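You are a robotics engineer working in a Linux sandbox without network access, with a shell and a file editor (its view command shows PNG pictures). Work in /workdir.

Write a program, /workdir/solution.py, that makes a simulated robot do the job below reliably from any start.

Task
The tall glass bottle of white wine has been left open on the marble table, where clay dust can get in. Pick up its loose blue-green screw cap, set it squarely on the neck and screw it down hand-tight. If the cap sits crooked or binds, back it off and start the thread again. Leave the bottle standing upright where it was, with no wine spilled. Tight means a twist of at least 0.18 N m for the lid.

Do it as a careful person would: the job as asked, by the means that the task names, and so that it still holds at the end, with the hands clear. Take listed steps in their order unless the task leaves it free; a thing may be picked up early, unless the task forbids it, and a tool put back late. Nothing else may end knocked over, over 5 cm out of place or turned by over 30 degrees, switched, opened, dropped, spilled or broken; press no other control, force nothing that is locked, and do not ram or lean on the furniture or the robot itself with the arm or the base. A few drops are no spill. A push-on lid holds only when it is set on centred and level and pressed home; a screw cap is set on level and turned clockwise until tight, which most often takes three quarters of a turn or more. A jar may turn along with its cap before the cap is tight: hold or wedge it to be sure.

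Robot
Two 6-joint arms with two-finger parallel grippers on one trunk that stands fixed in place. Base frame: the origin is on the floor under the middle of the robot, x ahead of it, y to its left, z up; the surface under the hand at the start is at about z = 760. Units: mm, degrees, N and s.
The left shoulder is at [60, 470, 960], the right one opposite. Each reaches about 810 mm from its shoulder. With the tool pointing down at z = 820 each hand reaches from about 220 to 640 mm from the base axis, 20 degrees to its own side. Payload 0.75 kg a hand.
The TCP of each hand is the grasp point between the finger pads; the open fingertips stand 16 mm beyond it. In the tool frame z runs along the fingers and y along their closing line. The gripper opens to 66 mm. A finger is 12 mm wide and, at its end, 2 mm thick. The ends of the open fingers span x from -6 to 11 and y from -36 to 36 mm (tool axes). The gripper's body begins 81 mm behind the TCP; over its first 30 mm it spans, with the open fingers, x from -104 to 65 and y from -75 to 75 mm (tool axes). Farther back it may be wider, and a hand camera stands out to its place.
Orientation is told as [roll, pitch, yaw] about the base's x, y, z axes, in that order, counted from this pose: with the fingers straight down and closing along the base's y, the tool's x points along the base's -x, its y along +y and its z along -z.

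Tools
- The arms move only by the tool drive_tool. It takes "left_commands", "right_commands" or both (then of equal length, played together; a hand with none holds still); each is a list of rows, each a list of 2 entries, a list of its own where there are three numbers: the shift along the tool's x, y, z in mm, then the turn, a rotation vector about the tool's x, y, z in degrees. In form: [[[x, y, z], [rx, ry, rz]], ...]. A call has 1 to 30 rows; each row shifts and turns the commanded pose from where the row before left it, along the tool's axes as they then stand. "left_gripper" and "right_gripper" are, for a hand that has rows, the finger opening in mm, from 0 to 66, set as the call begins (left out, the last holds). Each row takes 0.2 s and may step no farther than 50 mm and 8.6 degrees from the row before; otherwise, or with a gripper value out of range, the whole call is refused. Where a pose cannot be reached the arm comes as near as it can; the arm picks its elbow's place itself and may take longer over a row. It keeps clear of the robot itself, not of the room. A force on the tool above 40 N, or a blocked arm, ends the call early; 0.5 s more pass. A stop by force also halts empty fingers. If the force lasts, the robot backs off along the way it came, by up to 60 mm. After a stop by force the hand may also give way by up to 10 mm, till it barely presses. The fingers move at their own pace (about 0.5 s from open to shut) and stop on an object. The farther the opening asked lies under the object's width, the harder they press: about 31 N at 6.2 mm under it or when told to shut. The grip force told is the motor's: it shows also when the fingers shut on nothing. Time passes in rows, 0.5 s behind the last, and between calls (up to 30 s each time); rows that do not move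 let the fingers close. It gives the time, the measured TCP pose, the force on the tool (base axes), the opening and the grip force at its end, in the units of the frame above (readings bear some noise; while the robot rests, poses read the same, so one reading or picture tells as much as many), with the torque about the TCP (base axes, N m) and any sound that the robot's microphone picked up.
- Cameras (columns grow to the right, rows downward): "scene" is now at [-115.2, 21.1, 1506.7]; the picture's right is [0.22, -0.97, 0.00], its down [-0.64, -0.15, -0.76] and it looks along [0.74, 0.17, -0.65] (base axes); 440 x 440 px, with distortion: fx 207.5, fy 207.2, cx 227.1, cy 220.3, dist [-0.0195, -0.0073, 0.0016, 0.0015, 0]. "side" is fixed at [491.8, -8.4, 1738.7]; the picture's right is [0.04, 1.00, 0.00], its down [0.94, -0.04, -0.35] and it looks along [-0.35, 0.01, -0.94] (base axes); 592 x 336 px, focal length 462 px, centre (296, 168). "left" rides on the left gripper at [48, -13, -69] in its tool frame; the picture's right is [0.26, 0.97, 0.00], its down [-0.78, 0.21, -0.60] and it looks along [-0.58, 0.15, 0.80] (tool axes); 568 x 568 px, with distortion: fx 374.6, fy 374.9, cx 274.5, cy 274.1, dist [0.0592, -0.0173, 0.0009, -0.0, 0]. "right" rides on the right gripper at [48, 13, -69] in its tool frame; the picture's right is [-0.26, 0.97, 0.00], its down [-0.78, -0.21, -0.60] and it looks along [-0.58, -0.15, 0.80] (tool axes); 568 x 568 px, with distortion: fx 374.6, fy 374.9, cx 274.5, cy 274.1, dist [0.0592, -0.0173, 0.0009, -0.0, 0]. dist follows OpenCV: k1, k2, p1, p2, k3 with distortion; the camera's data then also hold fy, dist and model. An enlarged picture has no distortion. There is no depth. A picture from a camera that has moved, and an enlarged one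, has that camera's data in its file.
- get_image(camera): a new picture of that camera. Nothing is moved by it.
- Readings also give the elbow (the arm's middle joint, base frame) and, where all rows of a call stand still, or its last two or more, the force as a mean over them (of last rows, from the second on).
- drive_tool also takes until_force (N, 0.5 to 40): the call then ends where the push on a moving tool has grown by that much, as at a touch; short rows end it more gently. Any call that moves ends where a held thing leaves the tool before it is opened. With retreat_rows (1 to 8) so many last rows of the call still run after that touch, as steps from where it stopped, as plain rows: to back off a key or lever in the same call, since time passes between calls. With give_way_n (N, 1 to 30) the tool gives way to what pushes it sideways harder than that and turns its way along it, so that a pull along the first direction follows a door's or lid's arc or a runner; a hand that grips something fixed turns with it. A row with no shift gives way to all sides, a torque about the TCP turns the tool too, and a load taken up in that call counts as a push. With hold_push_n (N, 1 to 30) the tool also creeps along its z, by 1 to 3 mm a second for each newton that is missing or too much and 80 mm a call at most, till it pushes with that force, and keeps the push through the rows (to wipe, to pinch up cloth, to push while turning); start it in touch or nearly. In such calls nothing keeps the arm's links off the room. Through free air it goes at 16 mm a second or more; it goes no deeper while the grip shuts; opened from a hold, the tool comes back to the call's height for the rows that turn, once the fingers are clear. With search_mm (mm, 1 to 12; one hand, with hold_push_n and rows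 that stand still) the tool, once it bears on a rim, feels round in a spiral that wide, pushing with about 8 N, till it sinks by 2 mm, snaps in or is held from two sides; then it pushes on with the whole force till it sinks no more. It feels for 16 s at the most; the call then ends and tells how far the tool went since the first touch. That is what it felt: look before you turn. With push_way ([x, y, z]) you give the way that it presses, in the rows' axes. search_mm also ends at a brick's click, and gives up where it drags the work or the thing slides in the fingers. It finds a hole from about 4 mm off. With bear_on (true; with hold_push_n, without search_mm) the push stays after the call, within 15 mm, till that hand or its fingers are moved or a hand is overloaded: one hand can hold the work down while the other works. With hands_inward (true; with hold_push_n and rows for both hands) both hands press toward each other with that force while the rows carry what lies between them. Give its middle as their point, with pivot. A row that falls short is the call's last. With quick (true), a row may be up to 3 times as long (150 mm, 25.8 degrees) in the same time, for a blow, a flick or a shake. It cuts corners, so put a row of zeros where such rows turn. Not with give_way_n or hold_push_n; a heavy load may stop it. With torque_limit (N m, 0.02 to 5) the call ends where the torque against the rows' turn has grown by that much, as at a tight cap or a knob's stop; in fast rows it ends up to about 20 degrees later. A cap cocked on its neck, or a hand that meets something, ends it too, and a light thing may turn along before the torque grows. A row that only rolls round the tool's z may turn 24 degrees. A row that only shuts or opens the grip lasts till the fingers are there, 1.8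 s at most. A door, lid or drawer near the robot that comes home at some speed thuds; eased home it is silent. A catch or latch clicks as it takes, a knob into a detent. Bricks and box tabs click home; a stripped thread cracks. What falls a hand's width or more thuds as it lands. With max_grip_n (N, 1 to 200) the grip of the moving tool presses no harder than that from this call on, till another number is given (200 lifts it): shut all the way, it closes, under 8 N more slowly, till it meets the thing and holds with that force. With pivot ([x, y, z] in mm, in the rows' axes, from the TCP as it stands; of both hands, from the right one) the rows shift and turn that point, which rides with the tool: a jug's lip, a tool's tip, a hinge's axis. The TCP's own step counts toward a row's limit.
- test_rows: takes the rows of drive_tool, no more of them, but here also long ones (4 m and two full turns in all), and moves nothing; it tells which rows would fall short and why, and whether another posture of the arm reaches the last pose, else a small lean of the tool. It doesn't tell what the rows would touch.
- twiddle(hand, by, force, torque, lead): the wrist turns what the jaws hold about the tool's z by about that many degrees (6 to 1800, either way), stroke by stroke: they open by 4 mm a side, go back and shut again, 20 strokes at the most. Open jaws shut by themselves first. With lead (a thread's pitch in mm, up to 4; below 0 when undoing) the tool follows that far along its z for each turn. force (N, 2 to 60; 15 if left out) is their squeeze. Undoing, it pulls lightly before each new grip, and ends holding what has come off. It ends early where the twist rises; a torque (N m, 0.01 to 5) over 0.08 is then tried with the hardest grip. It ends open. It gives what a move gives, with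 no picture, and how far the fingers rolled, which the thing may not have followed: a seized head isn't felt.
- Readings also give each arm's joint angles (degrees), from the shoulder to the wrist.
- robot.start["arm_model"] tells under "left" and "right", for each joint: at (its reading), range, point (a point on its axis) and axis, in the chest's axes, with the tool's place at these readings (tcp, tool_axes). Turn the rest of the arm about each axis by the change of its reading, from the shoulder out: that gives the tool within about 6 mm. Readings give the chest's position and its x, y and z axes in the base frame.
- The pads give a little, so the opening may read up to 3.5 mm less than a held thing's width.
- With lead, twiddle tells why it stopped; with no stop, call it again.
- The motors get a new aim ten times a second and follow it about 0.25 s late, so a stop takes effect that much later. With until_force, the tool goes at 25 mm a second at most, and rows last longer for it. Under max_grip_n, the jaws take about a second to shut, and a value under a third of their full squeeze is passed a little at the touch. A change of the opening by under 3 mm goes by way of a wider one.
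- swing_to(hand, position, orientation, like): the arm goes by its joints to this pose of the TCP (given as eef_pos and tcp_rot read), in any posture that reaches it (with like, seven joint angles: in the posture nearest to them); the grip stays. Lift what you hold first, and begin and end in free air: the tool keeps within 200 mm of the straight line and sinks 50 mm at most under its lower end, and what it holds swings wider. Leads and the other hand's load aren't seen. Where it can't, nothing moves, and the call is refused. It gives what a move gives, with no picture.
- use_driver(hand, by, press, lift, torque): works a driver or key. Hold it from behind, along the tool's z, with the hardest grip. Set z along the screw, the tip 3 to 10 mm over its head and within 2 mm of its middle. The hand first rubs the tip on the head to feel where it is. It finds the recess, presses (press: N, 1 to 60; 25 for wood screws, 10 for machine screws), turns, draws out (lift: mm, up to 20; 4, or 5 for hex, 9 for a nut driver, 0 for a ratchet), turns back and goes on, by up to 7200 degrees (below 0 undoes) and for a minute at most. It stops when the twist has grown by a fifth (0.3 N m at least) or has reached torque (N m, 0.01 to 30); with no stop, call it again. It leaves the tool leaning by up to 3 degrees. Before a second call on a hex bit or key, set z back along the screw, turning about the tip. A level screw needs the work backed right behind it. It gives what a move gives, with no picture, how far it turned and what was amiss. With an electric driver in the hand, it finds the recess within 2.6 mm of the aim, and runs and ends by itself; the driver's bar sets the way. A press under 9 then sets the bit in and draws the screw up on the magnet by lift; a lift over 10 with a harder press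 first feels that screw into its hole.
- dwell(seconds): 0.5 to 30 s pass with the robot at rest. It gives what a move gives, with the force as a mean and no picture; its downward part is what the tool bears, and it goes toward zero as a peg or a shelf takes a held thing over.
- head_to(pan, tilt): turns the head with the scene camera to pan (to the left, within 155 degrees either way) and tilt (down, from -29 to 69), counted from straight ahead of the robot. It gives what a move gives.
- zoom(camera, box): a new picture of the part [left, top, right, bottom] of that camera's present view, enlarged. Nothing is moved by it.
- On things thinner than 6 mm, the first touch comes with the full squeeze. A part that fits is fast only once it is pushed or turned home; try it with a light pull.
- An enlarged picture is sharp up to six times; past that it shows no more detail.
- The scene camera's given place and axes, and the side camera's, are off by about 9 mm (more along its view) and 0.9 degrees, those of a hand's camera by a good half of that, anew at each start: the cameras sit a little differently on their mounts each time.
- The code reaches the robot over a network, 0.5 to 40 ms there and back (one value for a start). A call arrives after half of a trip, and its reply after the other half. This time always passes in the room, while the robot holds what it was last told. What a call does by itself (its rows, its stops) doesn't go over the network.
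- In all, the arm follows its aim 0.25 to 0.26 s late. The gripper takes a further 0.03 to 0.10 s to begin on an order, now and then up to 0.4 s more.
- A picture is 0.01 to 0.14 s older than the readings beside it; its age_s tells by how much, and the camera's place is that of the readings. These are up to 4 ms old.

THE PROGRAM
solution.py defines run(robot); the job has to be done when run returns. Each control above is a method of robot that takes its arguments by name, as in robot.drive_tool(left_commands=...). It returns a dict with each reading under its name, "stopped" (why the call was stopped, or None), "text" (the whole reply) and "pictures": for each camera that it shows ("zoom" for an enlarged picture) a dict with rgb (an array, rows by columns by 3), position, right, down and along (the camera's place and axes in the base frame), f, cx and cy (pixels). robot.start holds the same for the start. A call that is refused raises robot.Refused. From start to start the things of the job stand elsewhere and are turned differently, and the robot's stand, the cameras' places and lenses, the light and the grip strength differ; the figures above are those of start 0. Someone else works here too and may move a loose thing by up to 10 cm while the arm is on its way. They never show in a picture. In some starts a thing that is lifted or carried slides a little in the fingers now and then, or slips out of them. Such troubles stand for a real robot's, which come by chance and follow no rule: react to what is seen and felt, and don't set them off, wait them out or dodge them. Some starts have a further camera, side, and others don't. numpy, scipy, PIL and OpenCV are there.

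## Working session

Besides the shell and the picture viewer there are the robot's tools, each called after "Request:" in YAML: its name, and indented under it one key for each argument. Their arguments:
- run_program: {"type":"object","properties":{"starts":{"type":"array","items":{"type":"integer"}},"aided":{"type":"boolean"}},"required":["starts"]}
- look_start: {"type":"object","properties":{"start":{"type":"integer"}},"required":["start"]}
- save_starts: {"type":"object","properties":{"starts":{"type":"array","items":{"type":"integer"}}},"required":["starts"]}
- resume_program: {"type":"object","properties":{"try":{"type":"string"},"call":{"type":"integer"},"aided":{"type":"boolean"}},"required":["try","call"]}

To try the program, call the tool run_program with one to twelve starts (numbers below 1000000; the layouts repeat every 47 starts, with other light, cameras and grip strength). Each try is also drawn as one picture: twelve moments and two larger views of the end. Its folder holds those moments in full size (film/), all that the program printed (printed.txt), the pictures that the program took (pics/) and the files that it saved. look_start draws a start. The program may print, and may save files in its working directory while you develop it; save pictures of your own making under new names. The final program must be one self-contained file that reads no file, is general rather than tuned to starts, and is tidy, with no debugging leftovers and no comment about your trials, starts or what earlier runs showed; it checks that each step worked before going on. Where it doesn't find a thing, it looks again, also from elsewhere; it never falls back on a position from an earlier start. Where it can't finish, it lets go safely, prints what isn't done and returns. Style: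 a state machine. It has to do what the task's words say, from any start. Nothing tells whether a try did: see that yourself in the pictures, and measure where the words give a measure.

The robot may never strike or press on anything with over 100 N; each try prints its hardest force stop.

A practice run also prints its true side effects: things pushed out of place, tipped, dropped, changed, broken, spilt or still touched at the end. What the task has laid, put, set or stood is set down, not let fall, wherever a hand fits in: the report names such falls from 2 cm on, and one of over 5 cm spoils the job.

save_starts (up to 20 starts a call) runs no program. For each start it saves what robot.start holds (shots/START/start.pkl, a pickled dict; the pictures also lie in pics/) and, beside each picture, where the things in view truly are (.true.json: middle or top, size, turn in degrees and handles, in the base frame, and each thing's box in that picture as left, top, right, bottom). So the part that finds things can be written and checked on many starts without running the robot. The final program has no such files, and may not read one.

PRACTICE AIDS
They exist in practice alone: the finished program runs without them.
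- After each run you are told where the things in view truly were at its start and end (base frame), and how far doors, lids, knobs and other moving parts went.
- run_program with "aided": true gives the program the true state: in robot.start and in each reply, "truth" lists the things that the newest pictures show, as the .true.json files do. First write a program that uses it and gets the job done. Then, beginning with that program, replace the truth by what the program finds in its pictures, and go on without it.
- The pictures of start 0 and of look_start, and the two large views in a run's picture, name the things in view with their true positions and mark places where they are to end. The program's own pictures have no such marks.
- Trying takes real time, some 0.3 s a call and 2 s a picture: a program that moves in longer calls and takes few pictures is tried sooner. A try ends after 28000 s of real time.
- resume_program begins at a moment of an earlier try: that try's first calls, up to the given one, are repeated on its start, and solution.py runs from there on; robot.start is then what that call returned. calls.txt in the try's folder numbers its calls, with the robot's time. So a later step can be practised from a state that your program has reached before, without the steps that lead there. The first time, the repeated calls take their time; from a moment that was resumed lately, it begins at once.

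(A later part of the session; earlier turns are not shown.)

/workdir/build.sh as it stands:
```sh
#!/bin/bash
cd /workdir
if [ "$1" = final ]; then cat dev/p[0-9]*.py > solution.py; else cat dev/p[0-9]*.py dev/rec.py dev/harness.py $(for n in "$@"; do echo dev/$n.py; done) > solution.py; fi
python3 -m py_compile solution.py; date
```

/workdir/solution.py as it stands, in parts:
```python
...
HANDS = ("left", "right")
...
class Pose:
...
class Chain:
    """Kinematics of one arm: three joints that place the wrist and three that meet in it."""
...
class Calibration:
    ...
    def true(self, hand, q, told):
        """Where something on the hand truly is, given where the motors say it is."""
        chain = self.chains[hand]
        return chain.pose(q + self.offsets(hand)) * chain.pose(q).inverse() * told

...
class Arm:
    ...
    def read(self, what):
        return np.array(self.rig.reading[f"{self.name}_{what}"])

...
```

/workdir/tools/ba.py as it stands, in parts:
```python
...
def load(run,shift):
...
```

```bash
cd /workdir && cat dev/p2_calib.py dev/p5_vision.py
```

```text
# ---------------------------------------------------------------- self-calibration

FINGER_OUTLINE = np.r_[np.linspace((-14.6, 3.0, -24.0), (-2.3, 0.1, 15.0), 14),
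                       np.linspace((-0.8, 0.1, 16.1), (6.6, 0.5, 17.0), 7),
                       np.linspace((8.3, 1.3, 15.1), (13.3, 9.15, -6.9), 14)]


class Calibration:
    """The joints' zero errors and the cameras' mounting errors, found from the room's features in many views."""

    HAND_MOUNT = np.array([3.5, 3.5, 7.5, 0.4, 0.4, 0.4])
    PRIOR = np.r_[np.tile(np.r_[1.2, 1.2, 1.2, 2.5, 2.5, 2.5, HAND_MOUNT], 2), 1.6 * HAND_MOUNT]
    PLAY = np.array([0.6, 0.6, 0.6, 0.06, 0.06, 0.06])
    JOINT = {"left": slice(0, 6), "right": slice(12, 18)}
    MOUNT = {"left": slice(6, 12), "right": slice(18, 24), "scene": slice(24, 30)}

    def __init__(self, chains):
        self.chains = chains
        self.values, self.expected, self.sigma = np.zeros(len(self.PRIOR)), np.zeros(len(self.PRIOR)), self.PRIOR.copy()

    def offsets(self, hand):
        return self.values[self.JOINT[hand]]

    def true(self, hand, q, told):
        """Where something on the hand truly is, given where the motors say it is."""
        chain = self.chains[hand]
        return chain.pose(q + self.offsets(hand)) * chain.pose(q).inverse() * told

    def camera_pose(self, view):
        mount = self.values[self.MOUNT[view.camera]]
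        pose = view.told * Pose(mount[:3], rot(mount[3:]))
        return pose if view.joints is None else self.true(view.camera, view.joints, pose)

    def fit_fingers(self, views, tool, opening):
        """Find a hand camera's mounting from the fingers' outline, which alone stays dark in all its views."""
        view, brightest = copy.copy(views[-1]), np.max([view.rgb for view in views], axis=(0, 3))
        dark = cv2.morphologyEx((brightest < 105).astype(np.uint8), cv2.MORPH_OPEN, np.ones((3, 3)))
        distance = cv2.distanceTransform(1 - dark, cv2.DIST_L2, 0) - cv2.distanceTransform(dark, cv2.DIST_L2, 0)
        distance = cv2.GaussianBlur(distance - 0.5 * np.sign(distance), (0, 0), 1.0)
        outline = FINGER_OUTLINE + [0, opening / 2, 0]
        outline = tool.outer(np.r_[outline, outline * [1, -1, 1]])

        def misses(mount):
            view.pose = view.told * Pose(mount[:3], rot(mount[3:]))
            pixels = view.project(outline)
            return np.r_[ndimage.map_coordinates(distance, pixels.T[::-1], order=1, mode="nearest"),
                         0.5 * mount / self.HAND_MOUNT]

        grid = (np.r_[place, 0, 0, 0] for place in itertools.product(range(-12, 13, 3), range(-12, 13, 3), range(-21, 22, 7)))
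        start = min(grid, key=lambda mount: np.abs(misses(mount)).sum())
        found = least_squares(misses, start, loss="soft_l1", x_scale=self.HAND_MOUNT)
        if np.percentile(np.abs(found.fun), 80) < 1.2:
            own = self.MOUNT[view.camera]
            self.values[own], self.expected[own], self.sigma[own] = found.x, found.x, np.repeat([0.3, 0.15], 3)

    def _sensitivity(self, view):
        gain = np.zeros((6, len(self.values)))
        gain[:, self.MOUNT[view.camera]] = np.kron(np.eye(2), view.pose.R)
        if view.joints is not None:
            q = view.joints + self.offsets(view.camera)
            gain[:, self.JOINT[view.camera]] = self.chains[view.camera].jacobian(q, view.pose.p)
        return gain

    @staticmethod
    def _features(view):
        if not hasattr(view, "features"):
            mask = cv2.dilate(view.robot_mask(9), np.ones((21, 21))) == 0
            sift = cv2.SIFT_create(900, contrastThreshold=0.015, enable_precise_upscale=True)
            keys, descriptors = sift.detectAndCompute(cv2.cvtColor(view.rgb, cv2.COLOR_RGB2GRAY), mask.astype(np.uint8))
            small = [i for i, key in enumerate(keys) if key.size < 14]
            view.features = None
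            if len(small) >= 15:
                descriptors = descriptors[small]
                view.features = (view.normalised([keys[i].pt for i in small]),
                                 np.sqrt(descriptors / descriptors.sum(1, keepdims=True)))
        return view.features

    def _tracks(self, views):
        """Features that are seen in three views or more: view number, track number and direction of each sighting."""
        features = [self._features(view) for view in views]
        first = np.cumsum([0] + [len(f[0]) if f else 0 for f in features])
        links = [np.zeros((0, 2), int)]
        for i, j in itertools.combinations(range(len(views)), 2):
            if not (features[i] and features[j]) or views[i].pose.R[:, 2] @ views[j].pose.R[:, 2] < 0.5:
                continue
            (xi, di), (xj, dj) = features[i], features[j]
            distance = 2 - 2 * di @ dj.T
            two = np.partition(distance, 1, axis=1)
            a = np.flatnonzero(two[:, 0] < 0.58 * two[:, 1])
            b = distance[a].argmin(1)
            if len(a) < 14:
                continue
            _, agree = cv2.findEssentialMat(xi[a], xj[b], np.eye(3), cv2.USAC_ACCURATE, 0.999, 1.2 / views[i].f)
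            if agree is not None and agree.sum() >= 12:
                links.append(np.c_[a + first[i], b + first[j]][agree[:, 0] > 0])
        links = np.concatenate(links)
        graph = sparse.coo_matrix((np.ones(len(links)), links.T), shape=(first[-1],) * 2)
        track = sparse.csgraph.connected_components(graph, directed=False)[1]
        seen_in = np.repeat(np.arange(len(views)), np.diff(first))
        sightings = np.bincount(track)
        distinct = np.bincount(np.unique(track * len(views) + seen_in) // len(views))
        keep = ((sightings >= 3) & (sightings == distinct))[track]
        directions = np.concatenate([np.zeros((0, 2))] + [f[0] for f in features if f])
        return seen_in[keep], np.unique(track[keep], return_inverse=True)[1], directions[keep]

    def fit(self, views):
        """Bundle adjustment. Returns how many sightings of each view agree with the result."""
        seen_in, track, seen = self._tracks(views)
        if len(track) < 60:
            return np.zeros(len(views), int)
        n, count, shared = len(track), track.max() + 1, len(self.values)
        focal = np.array([min(view.f, 500) for view in views])[seen_in, None]
        sigma = np.r_[self.sigma, np.concatenate([self.PLAY * (0.1 if v.joints is None else 1) for v in views])]
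        play = np.zeros((len(views), 6))

        def blocks(jacobian, owner):
            return sparse.bsr_matrix((jacobian, owner, np.arange(n + 1)),
                                     shape=(2 * n, jacobian.shape[2] * (owner.max() + 1))).tocsr()

        for step, tolerance in enumerate(np.repeat([40, 20, 10, 5, 2, 1], [4, 3, 3, 3, 4, 6])):
            for view, own in zip(views, play):
                view.pose = self.camera_pose(view).plus(own)
            R = np.array([view.pose.R for view in views])[seen_in]
            P = np.array([view.pose.p for view in views])[seen_in]
            if step in (0, 4, 7, 10):
                ray = unit(np.einsum("nij,nj->ni", R, np.c_[seen, np.ones(n)]))
                across = np.eye(3) * 1.0001 - ray[:, :, None] * ray[:, None, :]
                lhs, rhs = np.zeros((count, 3, 3)), np.zeros((count, 3))
                np.add.at(lhs, track, across)
                np.add.at(rhs, track, np.einsum("nij,nj->ni", across, P + 800 * ray))
                points = np.linalg.solve(lhs, rhs[..., None])[..., 0]
            offset = points[track] - P
            local = np.einsum("nji,nj->ni", R, offset)
            depth = np.maximum(local[:, 2:], 30)
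            residual = (local[:, :2] / depth - seen) * focal
            error = np.linalg.norm(residual, axis=1) + 1e3 * (local[:, 2] < 30)
            weight = ((1 + (error / tolerance) ** 2) ** -0.5 / max(tolerance / 2, 0.6))[:, None]
            lens = np.concatenate([np.tile(np.eye(2), (n, 1, 1)), -(local[:, :2] / depth)[..., None]], 2)
            by_point = (lens * (focal * weight / depth)[..., None]) @ R.transpose(0, 2, 1)
            by_view = np.concatenate([-by_point, np.radians(by_point @ skew(offset))], 2)
            A, B, r = blocks(by_view, seen_in), blocks(by_point, track), (residual * weight).ravel()
            inner = np.zeros((count, 3, 3))
            np.add.at(inner, track, by_point.transpose(0, 2, 1) @ by_point)
            inner += np.eye(3) * (1e-6 + 1e-4 * (tolerance > 2) * np.trace(inner, axis1=1, axis2=2)[:, None, None])
            inner = sparse.bsr_matrix((np.linalg.inv(inner), np.arange(count), np.arange(count + 1))).tocsr()
            mixed = A.T @ B
            gain = np.c_[np.concatenate([self._sensitivity(view) for view in views]), np.eye(play.size)][:A.shape[1]]
            normal = gain.T @ (A.T @ A - mixed @ inner @ mixed.T).toarray() @ gain + np.diag(sigma ** -2)
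            slope = gain.T @ (A.T @ r - mixed @ (inner @ (B.T @ r))) + np.r_[self.values - self.expected, play.ravel()] / sigma ** 2
            change = -np.linalg.solve(normal, slope)
            points -= (inner @ (B.T @ r + mixed.T @ (gain @ change))).reshape(-1, 3)
            self.values += change[:shared]
            play += change[shared:].reshape(-1, 6)
        return np.bincount(seen_in[error < 1.5], minlength=len(views))


# ---------------------------------------------------------------- vision

GOOD_MATCH, FAIR_MATCH = 0.4, 0.27    # for a thing in full view, and for a cap between the fingers


def sample(image, pixels):
    pixels = np.asarray(pixels, np.float32)
    return cv2.remap(image, pixels[..., 0], pixels[..., 1], cv2.INTER_LINEAR, borderMode=cv2.BORDER_REPLICATE)


def tealness(colours):
    """Near 1 on the cap's blue-green, about 0 on greys and lower on warm colours."""
    red, green, blue = np.moveaxis(colours, -1, 0)
    return ((green + blue) / 2 - 0.35 * np.abs(green - blue) - red) / (colours.max(-1) + 18)


def wine_likeness(colours):
    red, green, blue = np.moveaxis(colours, -1, 0)
    return (np.minimum(red, green) - blue - np.abs(red - green)) / (colours.max(-1) + 18)


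def edges_of(shape, body, view):
    """The shape's edge points, their pixels and the outward normals in the picture."""
    points, along, outward = shape.outline(body, view.pose.p)
    pixels = view.project(points)
    normals = unit(view.project(points + 0.1 * along) - pixels) @ [[0, 1], [-1, 0]]
    return points, pixels, normals * np.sign(((view.project(points + 0.1 * outward) - pixels) * normals).sum(1))[:, None]


class Edges:
    """How much a picture looks like an edge at given pixels, across given outward normals."""

    def __init__(self, view, blur, robot):
        self.view, self.blur, self.robot = view, max(blur, 0.8), robot.astype(np.float32)
        self.colours = cv2.GaussianBlur(view.rgb.astype(np.float32), (0, 0), self.blur)
        self.faint = 0.1 * np.percentile(self.colours[::4, ::4], 90) + 3

    def across(self, pixels, normals, distance):
        return sample(self.colours, pixels - distance * normals), sample(self.colours, pixels + distance * normals)

    def in_sight(self, pixels, normals):
        return self.view.shows(pixels, 2) * (1 - sample(self.robot, pixels - (2 * self.blur + 1) * normals))

    def __call__(self, pixels, normals):
        inside, outside = self.across(pixels, normals, self.blur)
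        step = np.linalg.norm(inside - outside, axis=-1)
        return step / (step + self.faint) * self.in_sight(pixels, normals) * self.likeness(pixels, normals)


class GlassEdges(Edges):
    """Glass is darker than what lies behind it, unless that is dark itself."""

    def likeness(self, pixels, normals):
        inside, outside = self.across(pixels, normals, 1.5 * self.blur)
        darker = (outside - inside).mean(-1) / self.faint
        return np.maximum(np.clip(0.6 + 2 * darker, 0.3, 1), np.clip(1.3 - outside.mean(-1) / (4 * self.faint), 0, 0.8))


class CapEdges(Edges):
    """The cap's colour lies on the inside only."""

    def likeness(self, pixels, normals):
        inside, outside = map(tealness, self.across(pixels, normals, 2.2 * self.blur + 1))
        return np.clip((inside - outside - 0.02) / 0.12, 0, 1) * np.clip((0.13 - outside) / 0.1, 0.1, 1)


def slide(shape, body, edges, reach, depth):
    """Places, up to `reach` mm across the view and `depth` mm along it, where the outline matches best."""
    view, found = edges.view, []
    eye, distance, span = view.pose.p, np.linalg.norm(body.p - view.pose.p), reach * view.scale(body.p)
    steps = np.linspace(-span, span, 2 * min(int(span / (1.3 * edges.blur)), 60) + 3)
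    shifts = np.stack(np.meshgrid(steps, steps), -1).reshape(-1, 2)
    count = int(depth / (0.035 * distance) + 0.5)
    for farther in distance * (1 + 0.035 * np.arange(-count, count + 1)):
        _, pixels, normals = edges_of(shape, Body(eye + farther * unit(body.p - eye), body.axis), view)
        every = slice(None, None, max(len(pixels) // 60, 1))
        scores = edges(pixels[every, None] + shifts, normals[every, None]).mean(0)
        grid = scores.reshape(len(steps), -1)
        for best in np.flatnonzero((grid == ndimage.maximum_filter(grid, 5)) & (grid > 0.85 * grid.max())):
            found.append(Body(eye + farther * view.rays(view.project(body.p) + shifts[best])[0], body.axis, scores[best]))
    return sorted(found, key=lambda place: -place.match)


def fit(shape, body, levels, guess, sigma):
    """Refine a body's place and tilt on ever finer edges. `sigma`: how far x, y, z and tilt may be off the guess."""
    prior, view = 1 / np.r_[sigma, sigma[3], sigma[3]] ** 2, levels[0].view
    for edges in np.repeat(levels, 3):
        scale, spread = view.scale(body.p), 1.6 * edges.blur
        points, pixels, normals = edges_of(shape, body, view)
        offsets = np.linspace(-2.4 * spread, 2.4 * spread, 21)
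        strength = edges(pixels[:, None] + offsets[:, None] * normals[:, None], normals[:, None])
        peaks = (strength[:, 1:-1] >= strength[:, :-2]) & (strength[:, 1:-1] > strength[:, 2:])
        merit = peaks * strength[:, 1:-1] ** 2 * np.exp(-0.5 * (offsets[1:-1] / spread) ** 2)
        rows, best = np.arange(len(points)), merit.argmax(1)
        a, b, c = (strength[rows, best + i] for i in range(3))
        miss = offsets[best + 1] + (offsets[1] - offsets[0]) * np.clip((a - c) / np.minimum(2 * (a + c - 2 * b), -1e-6), -0.5, 0.5)
        weight = merit[rows, best] / (1 + (miss / spread) ** 2) / ((0.2 * scale) ** 2 + 0.5)
        gain = np.stack([((view.project(points + 0.1 * e) - pixels) * normals).sum(1) * 10 for e in np.eye(3)], 1)
        gain = np.c_[gain, np.radians(np.cross(points - body.p, gain))]
        off = np.r_[body.p - guess.p, turn_onto(guess.axis, body.axis)]
        step = np.linalg.solve(np.diag(prior) + gain.T * weight @ gain, gain.T @ (weight * miss) - prior * off)
        shown = max(edges.in_sight(pixels[:, None], normals[:, None]).sum(), 0.6 * len(points))
        body = Body(body.p + step[:3], rot(step[3:]) @ body.axis, np.sqrt(merit[rows, best]).sum() / shown)
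    return body


def locate(shape, view, guess, reach, tilt=1.0, height=None):
    """The best fit of a shape within `reach` mm of a guess, which may be off by about `tilt` and `height`."""
    scale, kind = view.scale(guess.p), GlassEdges if shape in (BOTTLE, NECK) else CapEdges
    if not view.shows(view.project(guess.p), -reach * scale - 0.3 * view.size[0]) or scale > 25:
        return Body(guess.p, guess.axis)
    robot = view.robot_mask(max(5 * scale, 3))
    levels = [kind(view, blur * shape.spacing * scale, robot) for blur in (0.55, 0.3, 0.15)]
    sigma = np.array([0.6 * reach, 0.6 * reach, height or 0.6 * reach, tilt])
    depth = 1.5 / np.linalg.norm(unit(guess.p - view.pose.p) / sigma[:3])
    starts = slide(shape, guess, levels[0], reach, depth)[:4] or [guess]
    return max((fit(shape, start, levels, guess, sigma) for start in starts), key=lambda body: body.match)


def depth_on_neck(cap, view):
    """How far a cap covers the neck, by the dark band of the bottle's collar under it. None without such a band."""
    toward, depths = azimuth(view.pose.p - cap.p), np.arange(-8, 31, 0.2)
    arc = cap.p + COLLAR_RADIUS * np.array([heading(toward + turn) for turn in np.linspace(-70, 70, 41)])
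    green = cv2.GaussianBlur(view.rgb[..., 1].astype(np.float32), (0, 0), 1)
    light = np.log(sample(green, view.project(arc + (depths[:, None, None] - COLLAR_DEPTH) * UP)) + 10).mean(1)
    light = ndimage.uniform_filter1d(light, 9)
    darker = np.minimum(light[:-24], light[24:]) - light[12:-12]
    return depths[12 + darker.argmax()] if darker.max() > 0.2 else None


def bottle_places(view):
    """Where on the table a picture shows the bottle's outline round the wine's colour, the likeliest first."""
    edges, found = GlassEdges(view, 1.0, view.robot_mask(7)), []
    wine = np.clip(wine_likeness(edges.colours) / 0.3, 0, 1)
    offsets = np.array(list(itertools.product(np.arange(-48, 50, 6), np.arange(-48, 50, 4), [0])))
    for x, y in itertools.product(range(150, 700, 100), range(-500, 550, 100)):
        mouth = np.array([x, y, TABLE + BOTTLE_HEIGHT])
        points, _, normals = edges_of(BOTTLE, Body(mouth), view)
        scores = edges(view.project(points[::4, None] + offsets), normals[::4, None]).mean(0)
        core = mouth - np.outer(np.linspace(0.6, 0.75, 4) * BOTTLE_HEIGHT, UP)
        scores *= 0.4 + 0.6 * sample(wine, view.project(core[:, None] + offsets)).mean(0)
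        found.append(Body(mouth + offsets[scores.argmax()], match=scores.max()))
    return sorted(found, key=lambda place: -place.match)


def holds_wine(bottle, view):
    """Whether a fair part of the bottle's belly has the wine's colour."""
    side = unit(np.cross(bottle.p - view.pose.p, UP))
    belly = bottle.p - np.linspace(0.6, 0.9, 12)[:, None, None] * BOTTLE_HEIGHT * UP + np.linspace(-20, 20, 5)[:, None] * side
    colours = sample(cv2.GaussianBlur(view.rgb.astype(np.float32), (0, 0), 2), view.project(belly))
    return (wine_likeness(colours) > 0.12).mean() > 0.22


def teal_spots(view):
    """Middle pixel and area of each patch in the cap's colour, the largest first."""
    colours = cv2.GaussianBlur(view.rgb.astype(np.float32), (0, 0), 1.0)
    teal = (tealness(colours) > 0.3) & (np.abs(colours[..., 1] - colours[..., 2]) < 0.28 * colours.max(-1))
    labels, count = ndimage.label(ndimage.binary_fill_holes(ndimage.binary_opening(teal, iterations=2)))
    spots = [(np.argwhere(labels == n).mean(0)[::-1], (labels == n).sum()) for n in range(1, count + 1)]
    return sorted(spots, key=lambda spot: -spot[1])


def cap_places(view):
    """Where on the table a picture shows a patch of the cap's colour and size, the likeliest first."""
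    found = []
    for pixel, area in teal_spots(view):
        middle = view.at_height(pixel, TABLE + CAP_HEIGHT / 2)
        share = area / (2 * CAP_RADIUS * view.scale(middle)) ** 2
        if 0.15 < share < 2.2 and 50 < middle[0] < 800 and abs(middle[1]) < 800:
            found.append(Body(middle - CAP_HEIGHT / 2 * UP, match=-abs(np.log(share / 0.8))))
    return sorted(found, key=lambda place: -place.match)


def fused(measurements):
    """One vector from several, each given with its line of sight and its errors sideways, upward and along that."""
    total, weighted = np.zeros((3, 3)), np.zeros(3)
    for value, sight, sigma in measurements:
        sideways = unit(np.cross(sight, UP))
        axes = np.array([sideways, np.cross(sideways, unit(sight)), unit(sight)]) / np.array(sigma)[:, None]
        total, weighted = total + axes.T @ axes, weighted + axes.T @ axes @ value
    return np.linalg.solve(total, weighted)
```

```bash
cd /workdir && ls runs | tail -20; for d in runs/027*; do echo $d; grep -E "PRESS|PLAN|END" $d/diag.txt | cut -c1-260; done; cat shots/5/*scene*.true.json | head -60
```

```text
025_start117
025_start118
025_start119
025_start120
025_start121
025_start122
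026_start117
026_start118
026_start119
026_start121
026_start122
026_start123
026_start124
026_start125
026_start126
026_start127
026_start128
026_start146
027_start146
027_start99
runs/027_start146
[28]    PLAN left 45 [ -68. -118.] None -8
[43]    PLAN left 45 [ -68. -118.] None -8
[158] PRESS 3 [17.8  0.3] T-0.02 dz-0.5 F-0 w31.7 c59 b106 | T0.01 dz-0.4 F-0 w31.7 c52 b106 | T0.00 dz-0.4 F0 w31.7 c45 b106 | T-0.01 dz-0.0 F0 w31.7 c37 b106
[172] PRESS 3 [18.4  0.3] T-0.03 dz-0.4 F-1 w31.8 c9 b105 | T0.02 dz-0.3 F1 w31.8 c2 b105 | T-0.06 dz-0.2 F1 w31.8 c-5 b105 | T-0.02 dz-0.4 F-0 w31.8 c-12 b105
[187] PRESS 3 [19.   0.3] T-0.06 dz0.1 F0 w31.9 c-42 b105 | T-0.01 dz0.1 F-1 w31.9 c-49 b105 | T0.00 dz0.1 F-0 w31.9 c-57 b105 | T-0.04 dz-0.1 F1 w31.9 c-64 b104
[201] PRESS 3 [19.6  0.3] T-0.01 dz0.1 F-1 w31.5 c-93 b104 | T0.00 dz0.0 F1 w31.5 c-100 b104 | T-0.02 dz-0.1 F2 w31.5 c-107 b104 | T-0.04 dz-0.0 F2 w31.5 c-115 b104
[216] PRESS 3 [20.   1.9] T-0.02 dz-0.0 F-1 w31.9 c-145 b103 | T0.02 dz-0.2 F0 w31.9 c-152 b103 | T0.04 dz-0.2 F-0 w31.9 c-160 b103 | T0.08 dz-0.1 F1 w31.9 c-167 b96
[231] PRESS 3 [20.2  1.9] T0.11 dz-0.1 F0 w31.6 c165 b80 | T0.18 dz-0.1 F1 w31.6 c158 b74 | T0.13 dz0.2 F1 w31.6 c151 b67 | T0.20 dz0.3 F1 w31.6 c144 b60
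[242] PRESS 6 [20.4  1.3] T0.08 dz-0.2 F2 w32.1 c137 b54 | T0.09 dz-0.3 F3 w32.1 c130 b46 | T0.18 dz-0.6 F5 w32.1 c123 b39 | T0.17 dz-1.3 F2 w32.1 c120 b36
[258] PRESS 9 [20.4  1.1] T0.12 dz-0.4 F4 w32.2 c114 b30 | T0.13 dz-0.7 F6 w32.2 c107 b23 | T0.12 dz-0.8 F5 w32.2 c100 b16 | T0.03 dz-0.8 F6 w32.2 c93 b9
[271] PRESS 12 [20.2  1.4] T0.10 dz-3.0 F6 w31.7 c87 b3 | T0.11 dz-4.5 F1 w31.5 c82 b-2 | T0.07 dz-6.8 F1 w30.1 c77 b-7 | T0.04 dz-6.8 F2 w30.1 c70 b-14
[283] PRESS 16 [28.4  1.3] T0.01 dz-7.5 F4 w30.1 c67 b-17 | T0.11 dz-7.9 F4 w29.7 c62 b-22 | T0.18 dz-9.0 F3 w29.2 c59 b-25 | T0.24 dz-9.1 F3 w29.1 c54 b-29
[288] END B([241 339 908.0] yaw -30 tilt 0 ) C([241 339 1048.0] yaw 54 tilt 0 )
runs/027_start99
[28]    PLAN left 45 [ -71. -121.] None -8
[45]    PLAN left 45 [ -71. -121.] None -8
[128] PRESS 3 [18.   0.6] T-0.01 dz-0.3 F0 w31.2 c56 b105 | T0.03 dz-0.0 F1 w31.2 c49 b105 | T-0.02 dz-0.0 F-0 w31.2 c42 b105 | T0.01 dz-0.1 F0 w31.2 c35 b105
[143] PRESS 3 [18.4  0.5] T-0.02 dz-0.1 F-0 w31.5 c6 b105 | T-0.03 dz-0.3 F0 w31.5 c-2 b105 | T-0.02 dz-0.2 F-1 w31.5 c-9 b105 | T-0.01 dz-0.2 F-0 w31.5 c-16 b105
[157] PRESS 3 [19.   0.6] T-0.02 dz0.1 F-0 w31.5 c-45 b103 | T0.05 dz0.1 F0 w31.5 c-53 b103 | T-0.01 dz0.1 F1 w31.5 c-60 b102 | T0.00 dz0.1 F-1 w31.5 c-67 b102
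[171] PRESS 3 [19.6  0.6] T-0.03 dz-0.4 F-0 w31.7 c-96 b100 | T0.03 dz-0.3 F0 w31.7 c-103 b100 | T0.00 dz-0.0 F1 w31.7 c-111 b100 | T0.02 dz-0.0 F0 w31.7 c-118 b100
[187] PRESS 3 [20.2  1.6] T0.02 dz-0.1 F1 w31.7 c-147 b96 | T0.05 dz-0.0 F1 w31.7 c-154 b96 | T-0.01 dz0.3 F-0 w31.7 c-161 b96 | T0.05 dz0.1 F-0 w31.7 c-169 b95
[202] PRESS 3 [20.4  1. ] T0.11 dz0.4 F0 w31.5 c163 b75 | T0.06 dz0.4 F0 w31.5 c155 b67 | T0.06 dz0.5 F1 w31.5 c148 b60 | T0.03 dz0.5 F-0 w31.5 c141 b53
[215] PRESS 6 [20.4  1.3] T0.09 dz-0.0 F4 w31.9 c135 b47 | T0.16 dz0.1 F4 w31.9 c128 b40 | T0.13 dz0.0 F4 w31.9 c121 b32 | T0.09 dz0.2 F4 w31.9 c113 b25
[228] PRESS 9 [20.6  1.1] T0.16 dz-0.5 F4 w31.9 c107 b19 | T0.19 dz-0.5 F5 w31.9 c100 b18 | T0.26 dz-0.3 F5 w31.9 c93 b12 | T0.24 dz-0.2 F7 w31.9 c86 b6
[240] PRESS 12 [20.6  1.1] T0.08 dz-0.3 F8 w31.6 c80 b0 | T0.10 dz-0.4 F8 w31.6 c72 b-7 | T0.27 dz-0.3 F8 w31.6 c65 b-13 | T0.13 dz-0.4 F12 w31.6 c58 b-18
[253] PRESS 16 [20.6  1.1] T0.08 dz-0.5 F14 w31.2 c52 b-24 | T0.10 dz-0.5 F11 w31.2 c45 b-31 | T0.11 dz-0.4 F13 w31.2 c38 b-39 | T0.02 dz-0.7 F17 w31.3 c31 b-46
[258] END B([248 316 908.0] yaw -46 tilt 0 ) C([248 316 1048.0] yaw 30 tilt 0 )cat: 'shots/5/*scene*.true.json': No such file or directory
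```

```bash
cd /workdir && ./build.sh final && ls shots | head -3; ls shots/*5 | head -30; cat > /tmp/r.py <<'E'
import sys,pickle,numpy as np,glob,json
sys.path.insert(0,'/workdir')
from solution import *
st=pickle.load(open(glob.glob('/workdir/shots/*52/start.pkl')[0],'rb'))
chest = Pose(np.array(st["chest position"]), np.array(st["chest axes"]).T)
for h in HANDS:
    c=Chain(st['arm_model'][h],chest);print(h,c.shoulder,c.upper,c.fore,c.hand,c.upper+c.fore+c.hand,c.crook,c.limits.tolist())
for f in sorted(glob.glob('/workdir/shots/*52/**/*scene*.true.json',recursive=True)): print(open(f).read()[:3000])
E
python3 /tmp/r.py
```

```text
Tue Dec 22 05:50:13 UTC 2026
0
1
10
shots/15:
pics
start.pkl

shots/25:
pics
start.pkl

shots/35:
pics
start.pkl

shots/45:
pics
start.pkl

shots/5:
pics
start.pkl
left [ 60.1 470.  959.9] 305.8297238660756 300.01083313526976 199.70603615218977 805.5465931535351 11.223654446919742 [[-175.0, 175.0], [-104.0, 70.0], [2.0, 178.0], [-175.0, 175.0], [-105.0, 126.0], [-175.0, 175.0]]
right [  60.1 -470.   959.9] 305.89705784789743 299.92188983855266 199.7043314504531 805.5232791369032 11.218592507730692 [[-175.0, 175.0], [-104.0, 70.0], [2.0, 178.0], [-175.0, 175.0], [-105.0, 126.0], [-175.0, 175.0]]
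{"time_s": 0.0, "things": [{"name": "white wine bottle", "centre": [242.0, 344.0, 908.0], "size": [79.0, 79.0, 296.0], "yaw": 106.0, "tilt": 0, "foot_top_z": [760.0, 1056.0], "box": [213, 207, 236, 272]}, {"name": "glaze jar lid", "centre": [361.0, 460.0, 844.0], "size": [75.0, 74.0, 15.0], "yaw": -45.0, "tilt": 0, "foot_top_z": [836.0, 851.0], "box": [210, 213, 220, 228]}, {"name": "stirring stick", "centre": [466.0, 353.0, 853.0], "size": [16.0, 4.0, 180.0], "yaw": -132.0, "tilt": 21, "foot_top_z": [766.0, 940.0]}, {"name": "glaze brush", "centre": [454.0, 354.0, 854.0], "size": [18.0, 9.0, 190.0], "yaw": -129.0, "tilt": 27, "foot_top_z": [765.0, 943.0]}, {"name": "glaze jar", "centre": [361.0, 460.0, 804.0], "size": [80.0, 80.0, 88.0], "yaw": -45.0, "tilt": 0, "foot_top_z": [760.0, 848.0], "box": [210, 223, 229, 238]}, {"name": "brush beaker", "centre": [474.0, 375.0, 808.0], "size": [76.0, 72.0, 95.0], "yaw": -135.0, "tilt": 0, "foot_top_z": [760.0, 855.0], "box": [241, 206, 259, 232]}, {"name": "lid", "centre": [311.0, 212.0, 772.0], "size": [33.0, 33.0, 24.0], "yaw": -135.0, "tilt": 0, "foot_top_z": [760.0, 784.0], "box": [257, 263, 267, 273]}, {"name": "round paintbrush", "centre": [389.0, 623.0, 827.0], "size": [5.0, 6.0, 152.0], "yaw": -140.0, "tilt": 39, "foot_top_z": [766.0, 889.0]}, {"name": "round-end wooden modelling tool", "centre": [399.0, 627.0, 832.0], "size": [11.0, 6.0, 161.0], "yaw": -114.0, "tilt": 37, "foot_top_z": [765.0, 898.0], "box": [193, 189, 205, 206]}, {"name": "wedge-end wooden modelling tool", "centre": [406.0, 638.0, 837.0], "size": [23.0, 6.0, 154.0], "yaw": -138.0, "tilt": 26, "foot_top_z": [763.0, 912.0]}, {"name": "bisque tile", "centre": [233.0, 544.0, 764.0], "size": [90.0, 90.0, 9.0], "yaw": -131.0, "tilt": 0, "foot_top_z": [760.0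, 769.0], "box": [175, 232, 198, 250]}]}
```

```bash
cd /workdir && ls shots/52/pics runs/027_start99 runs/027_start99/film; python3 - <<'E'
import json,glob,numpy as np
for s in range(47):
    fs=glob.glob(f'/workdir/shots/{s}/pics/*.true.json');T={}
    for f in fs:
        for t in json.load(open(f))['things']: T[t['name']]=t
    b=T.get('white wine bottle');c=T.get('lid')
    if b and c:
        p=np.array(b['centre'][:2]);print(s,p,c['centre'][:2],int(np.hypot(*(p-[60,470]))),int(np.hypot(*(p-[60,-470]))),end=' | ' if s%2==0 else '\n')
E
```

```text
runs/027_start99:
cal.pkl
calls.txt
diag.txt
film
film.png
log.pkl
pics
printed.txt
solution.py

runs/027_start99/film:
00_0s.png
01_15s.png
02_32s.png
03_51s.png
04_66s.png
05_84s.png
06_108s.png
07_127s.png
08_150s.png
09_178s.png
10_209s.png
11_233s.png

shots/52/pics:
000_left.json
000_left.png
000_left.true.json
000_right.json
000_right.png
000_right.true.json
000_scene.json
000_scene.png
000_scene.true.json
000_side.json
000_side.png
000_side.true.json
0 [389.  41.] [370.0, -70.0] 540 607 | 1 [395.   4.] [370.0, -70.0] 573 580
2 [408.  55.] [370.0, -20.0] 541 629 | 3 [428.  33.] [370.0, -70.0] 571 623
4 [402.  67.] [370.0, -120.0] 528 636 | 5 [242. 344.] [311.0, 212.0] 221 834
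7 [391. 165.] [370.0, -20.0] 450 716
8 [393.  91.] [370.0, -120.0] 504 652 | 9 [474. -39.] [370.0, -120.0] 656 597
10 [360.  60.] [370.0, -70.0] 508 609 | 11 [479.  17.] [370.0, -70.0] 617 642
12 [450. 104.] [370.0, -70.0] 534 693 | 13 [449. 102.] [370.0, -70.0] 535 691
14 [379.  41.] [370.0, -70.0] 534 602 | 15 [401.  25.] [370.0, -120.0] 560 601
16 [405.   2.] [370.0, -120.0] 581 584 | 17 [380.  29.] [370.0, -70.0] 544 592
18 [341.  59.] [370.0, -70.0] 497 599 | 19 [362.  16.] [370.0, -120.0] 545 572
20 [355.  93.] [370.0, -70.0] 478 635 | 21 [366.  79.] [370.0, -70.0] 496 628
22 [449.  33.] [370.0, -70.0] 585 635 | 24 [418. 120.] [370.0, -70.0] 500 690 | 25 [462.  14.] [370.0, -70.0] 607 629
26 [429. -28.] [370.0, -120.0] 619 575 | 29 [393.  73.] [370.0, -120.0] 518 636
30 [425. 104.] [370.0, -20.0] 516 680 | 31 [408.  16.] [370.0, -70.0] 572 597
32 [381.  70.] [370.0, -70.0] 512 628 | 33 [358.  65.] [370.0, -20.0] 502 612
35 [380.  75.] [370.0, -120.0] 508 632
36 [439.  20.] [370.0, -70.0] 588 619 | 37 [468.  99.] [370.0, -70.0] 551 700
38 [400. 104.] [370.0, -120.0] 499 667 | 39 [441.  47.] [370.0, -120.0] 569 642
41 [374.  79.] [370.0, -120.0] 501 632
42 [400. -33.] [370.0, -120.0] 607 553 | 43 [339.  17.] [370.0, -70.0] 532 561
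44 [470.  38.] [370.0, -70.0] 595 652 | 46 [344.  63.] [370.0, -20.0] 496 603 | 
```

View /workdir/runs/027_start99/film/10_209s.png

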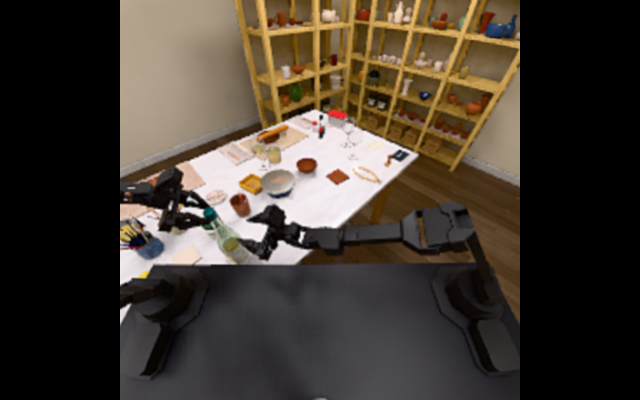

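```bash
cd /workdir && python3 - <<'E'
import json,glob,numpy as np
for s in (6,23,27,28,34,40,45):
    fs=glob.glob(f'/workdir/shots/{s}/pics/*.true.json');T={}
    for f in fs:
        for t in json.load(open(f))['things']: T[t['name']]=t
    b=T.get('white wine bottle');c=T.get('lid');print(s,b and b['centre'],c and c['centre'])
E
grep -h "^\[[0-9]*\] SURVEY\|^\[[0-9]*\] APPROACH" runs/02[3-6]*/diag.txt | grep APPROACH | cut -c1-100 | awk '{print $4,$5,$11,$12}' | sort | uniq -c | head -60
```

```text
6 [388.0, 191.0, 908.0] None
23 [392.0, 121.0, 908.0] None
27 [394.0, 174.0, 908.0] None
28 [428.0, 68.0, 908.0] None
34 [415.0, 81.0, 908.0] None
40 [370.0, 95.0, 908.0] None
45 [406.0, 125.0, 908.0] None
      1 B([242 344 ) C([311
      1 B([341 59 ) C([370
      1 B([355 93 ) C([370
      1 B([358 65 ) C([370
      1 B([362 16 ) C([370
      1 B([366 79 ) C([370
      1 B([380 29 ) C([370
      1 B([381 70 ) C([370
      2 B([392 121 ) C([370
      1 B([393 73 ) C([370
      2 B([394 174 ) C([370
      1 B([395 185 ) C([378
      1 B([405 2 ) C([370
      1 B([408 16 ) C([370
      1 B([415 81 ) C([370
      2 B([418 120 ) C([370
      1 B([425 104 ) C([370
      2 B([428 68 ) C([370
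      1 B([429 -28 ) C([370
      1 B([449 33 ) C([370
      2 B([462 14 ) C([370
```

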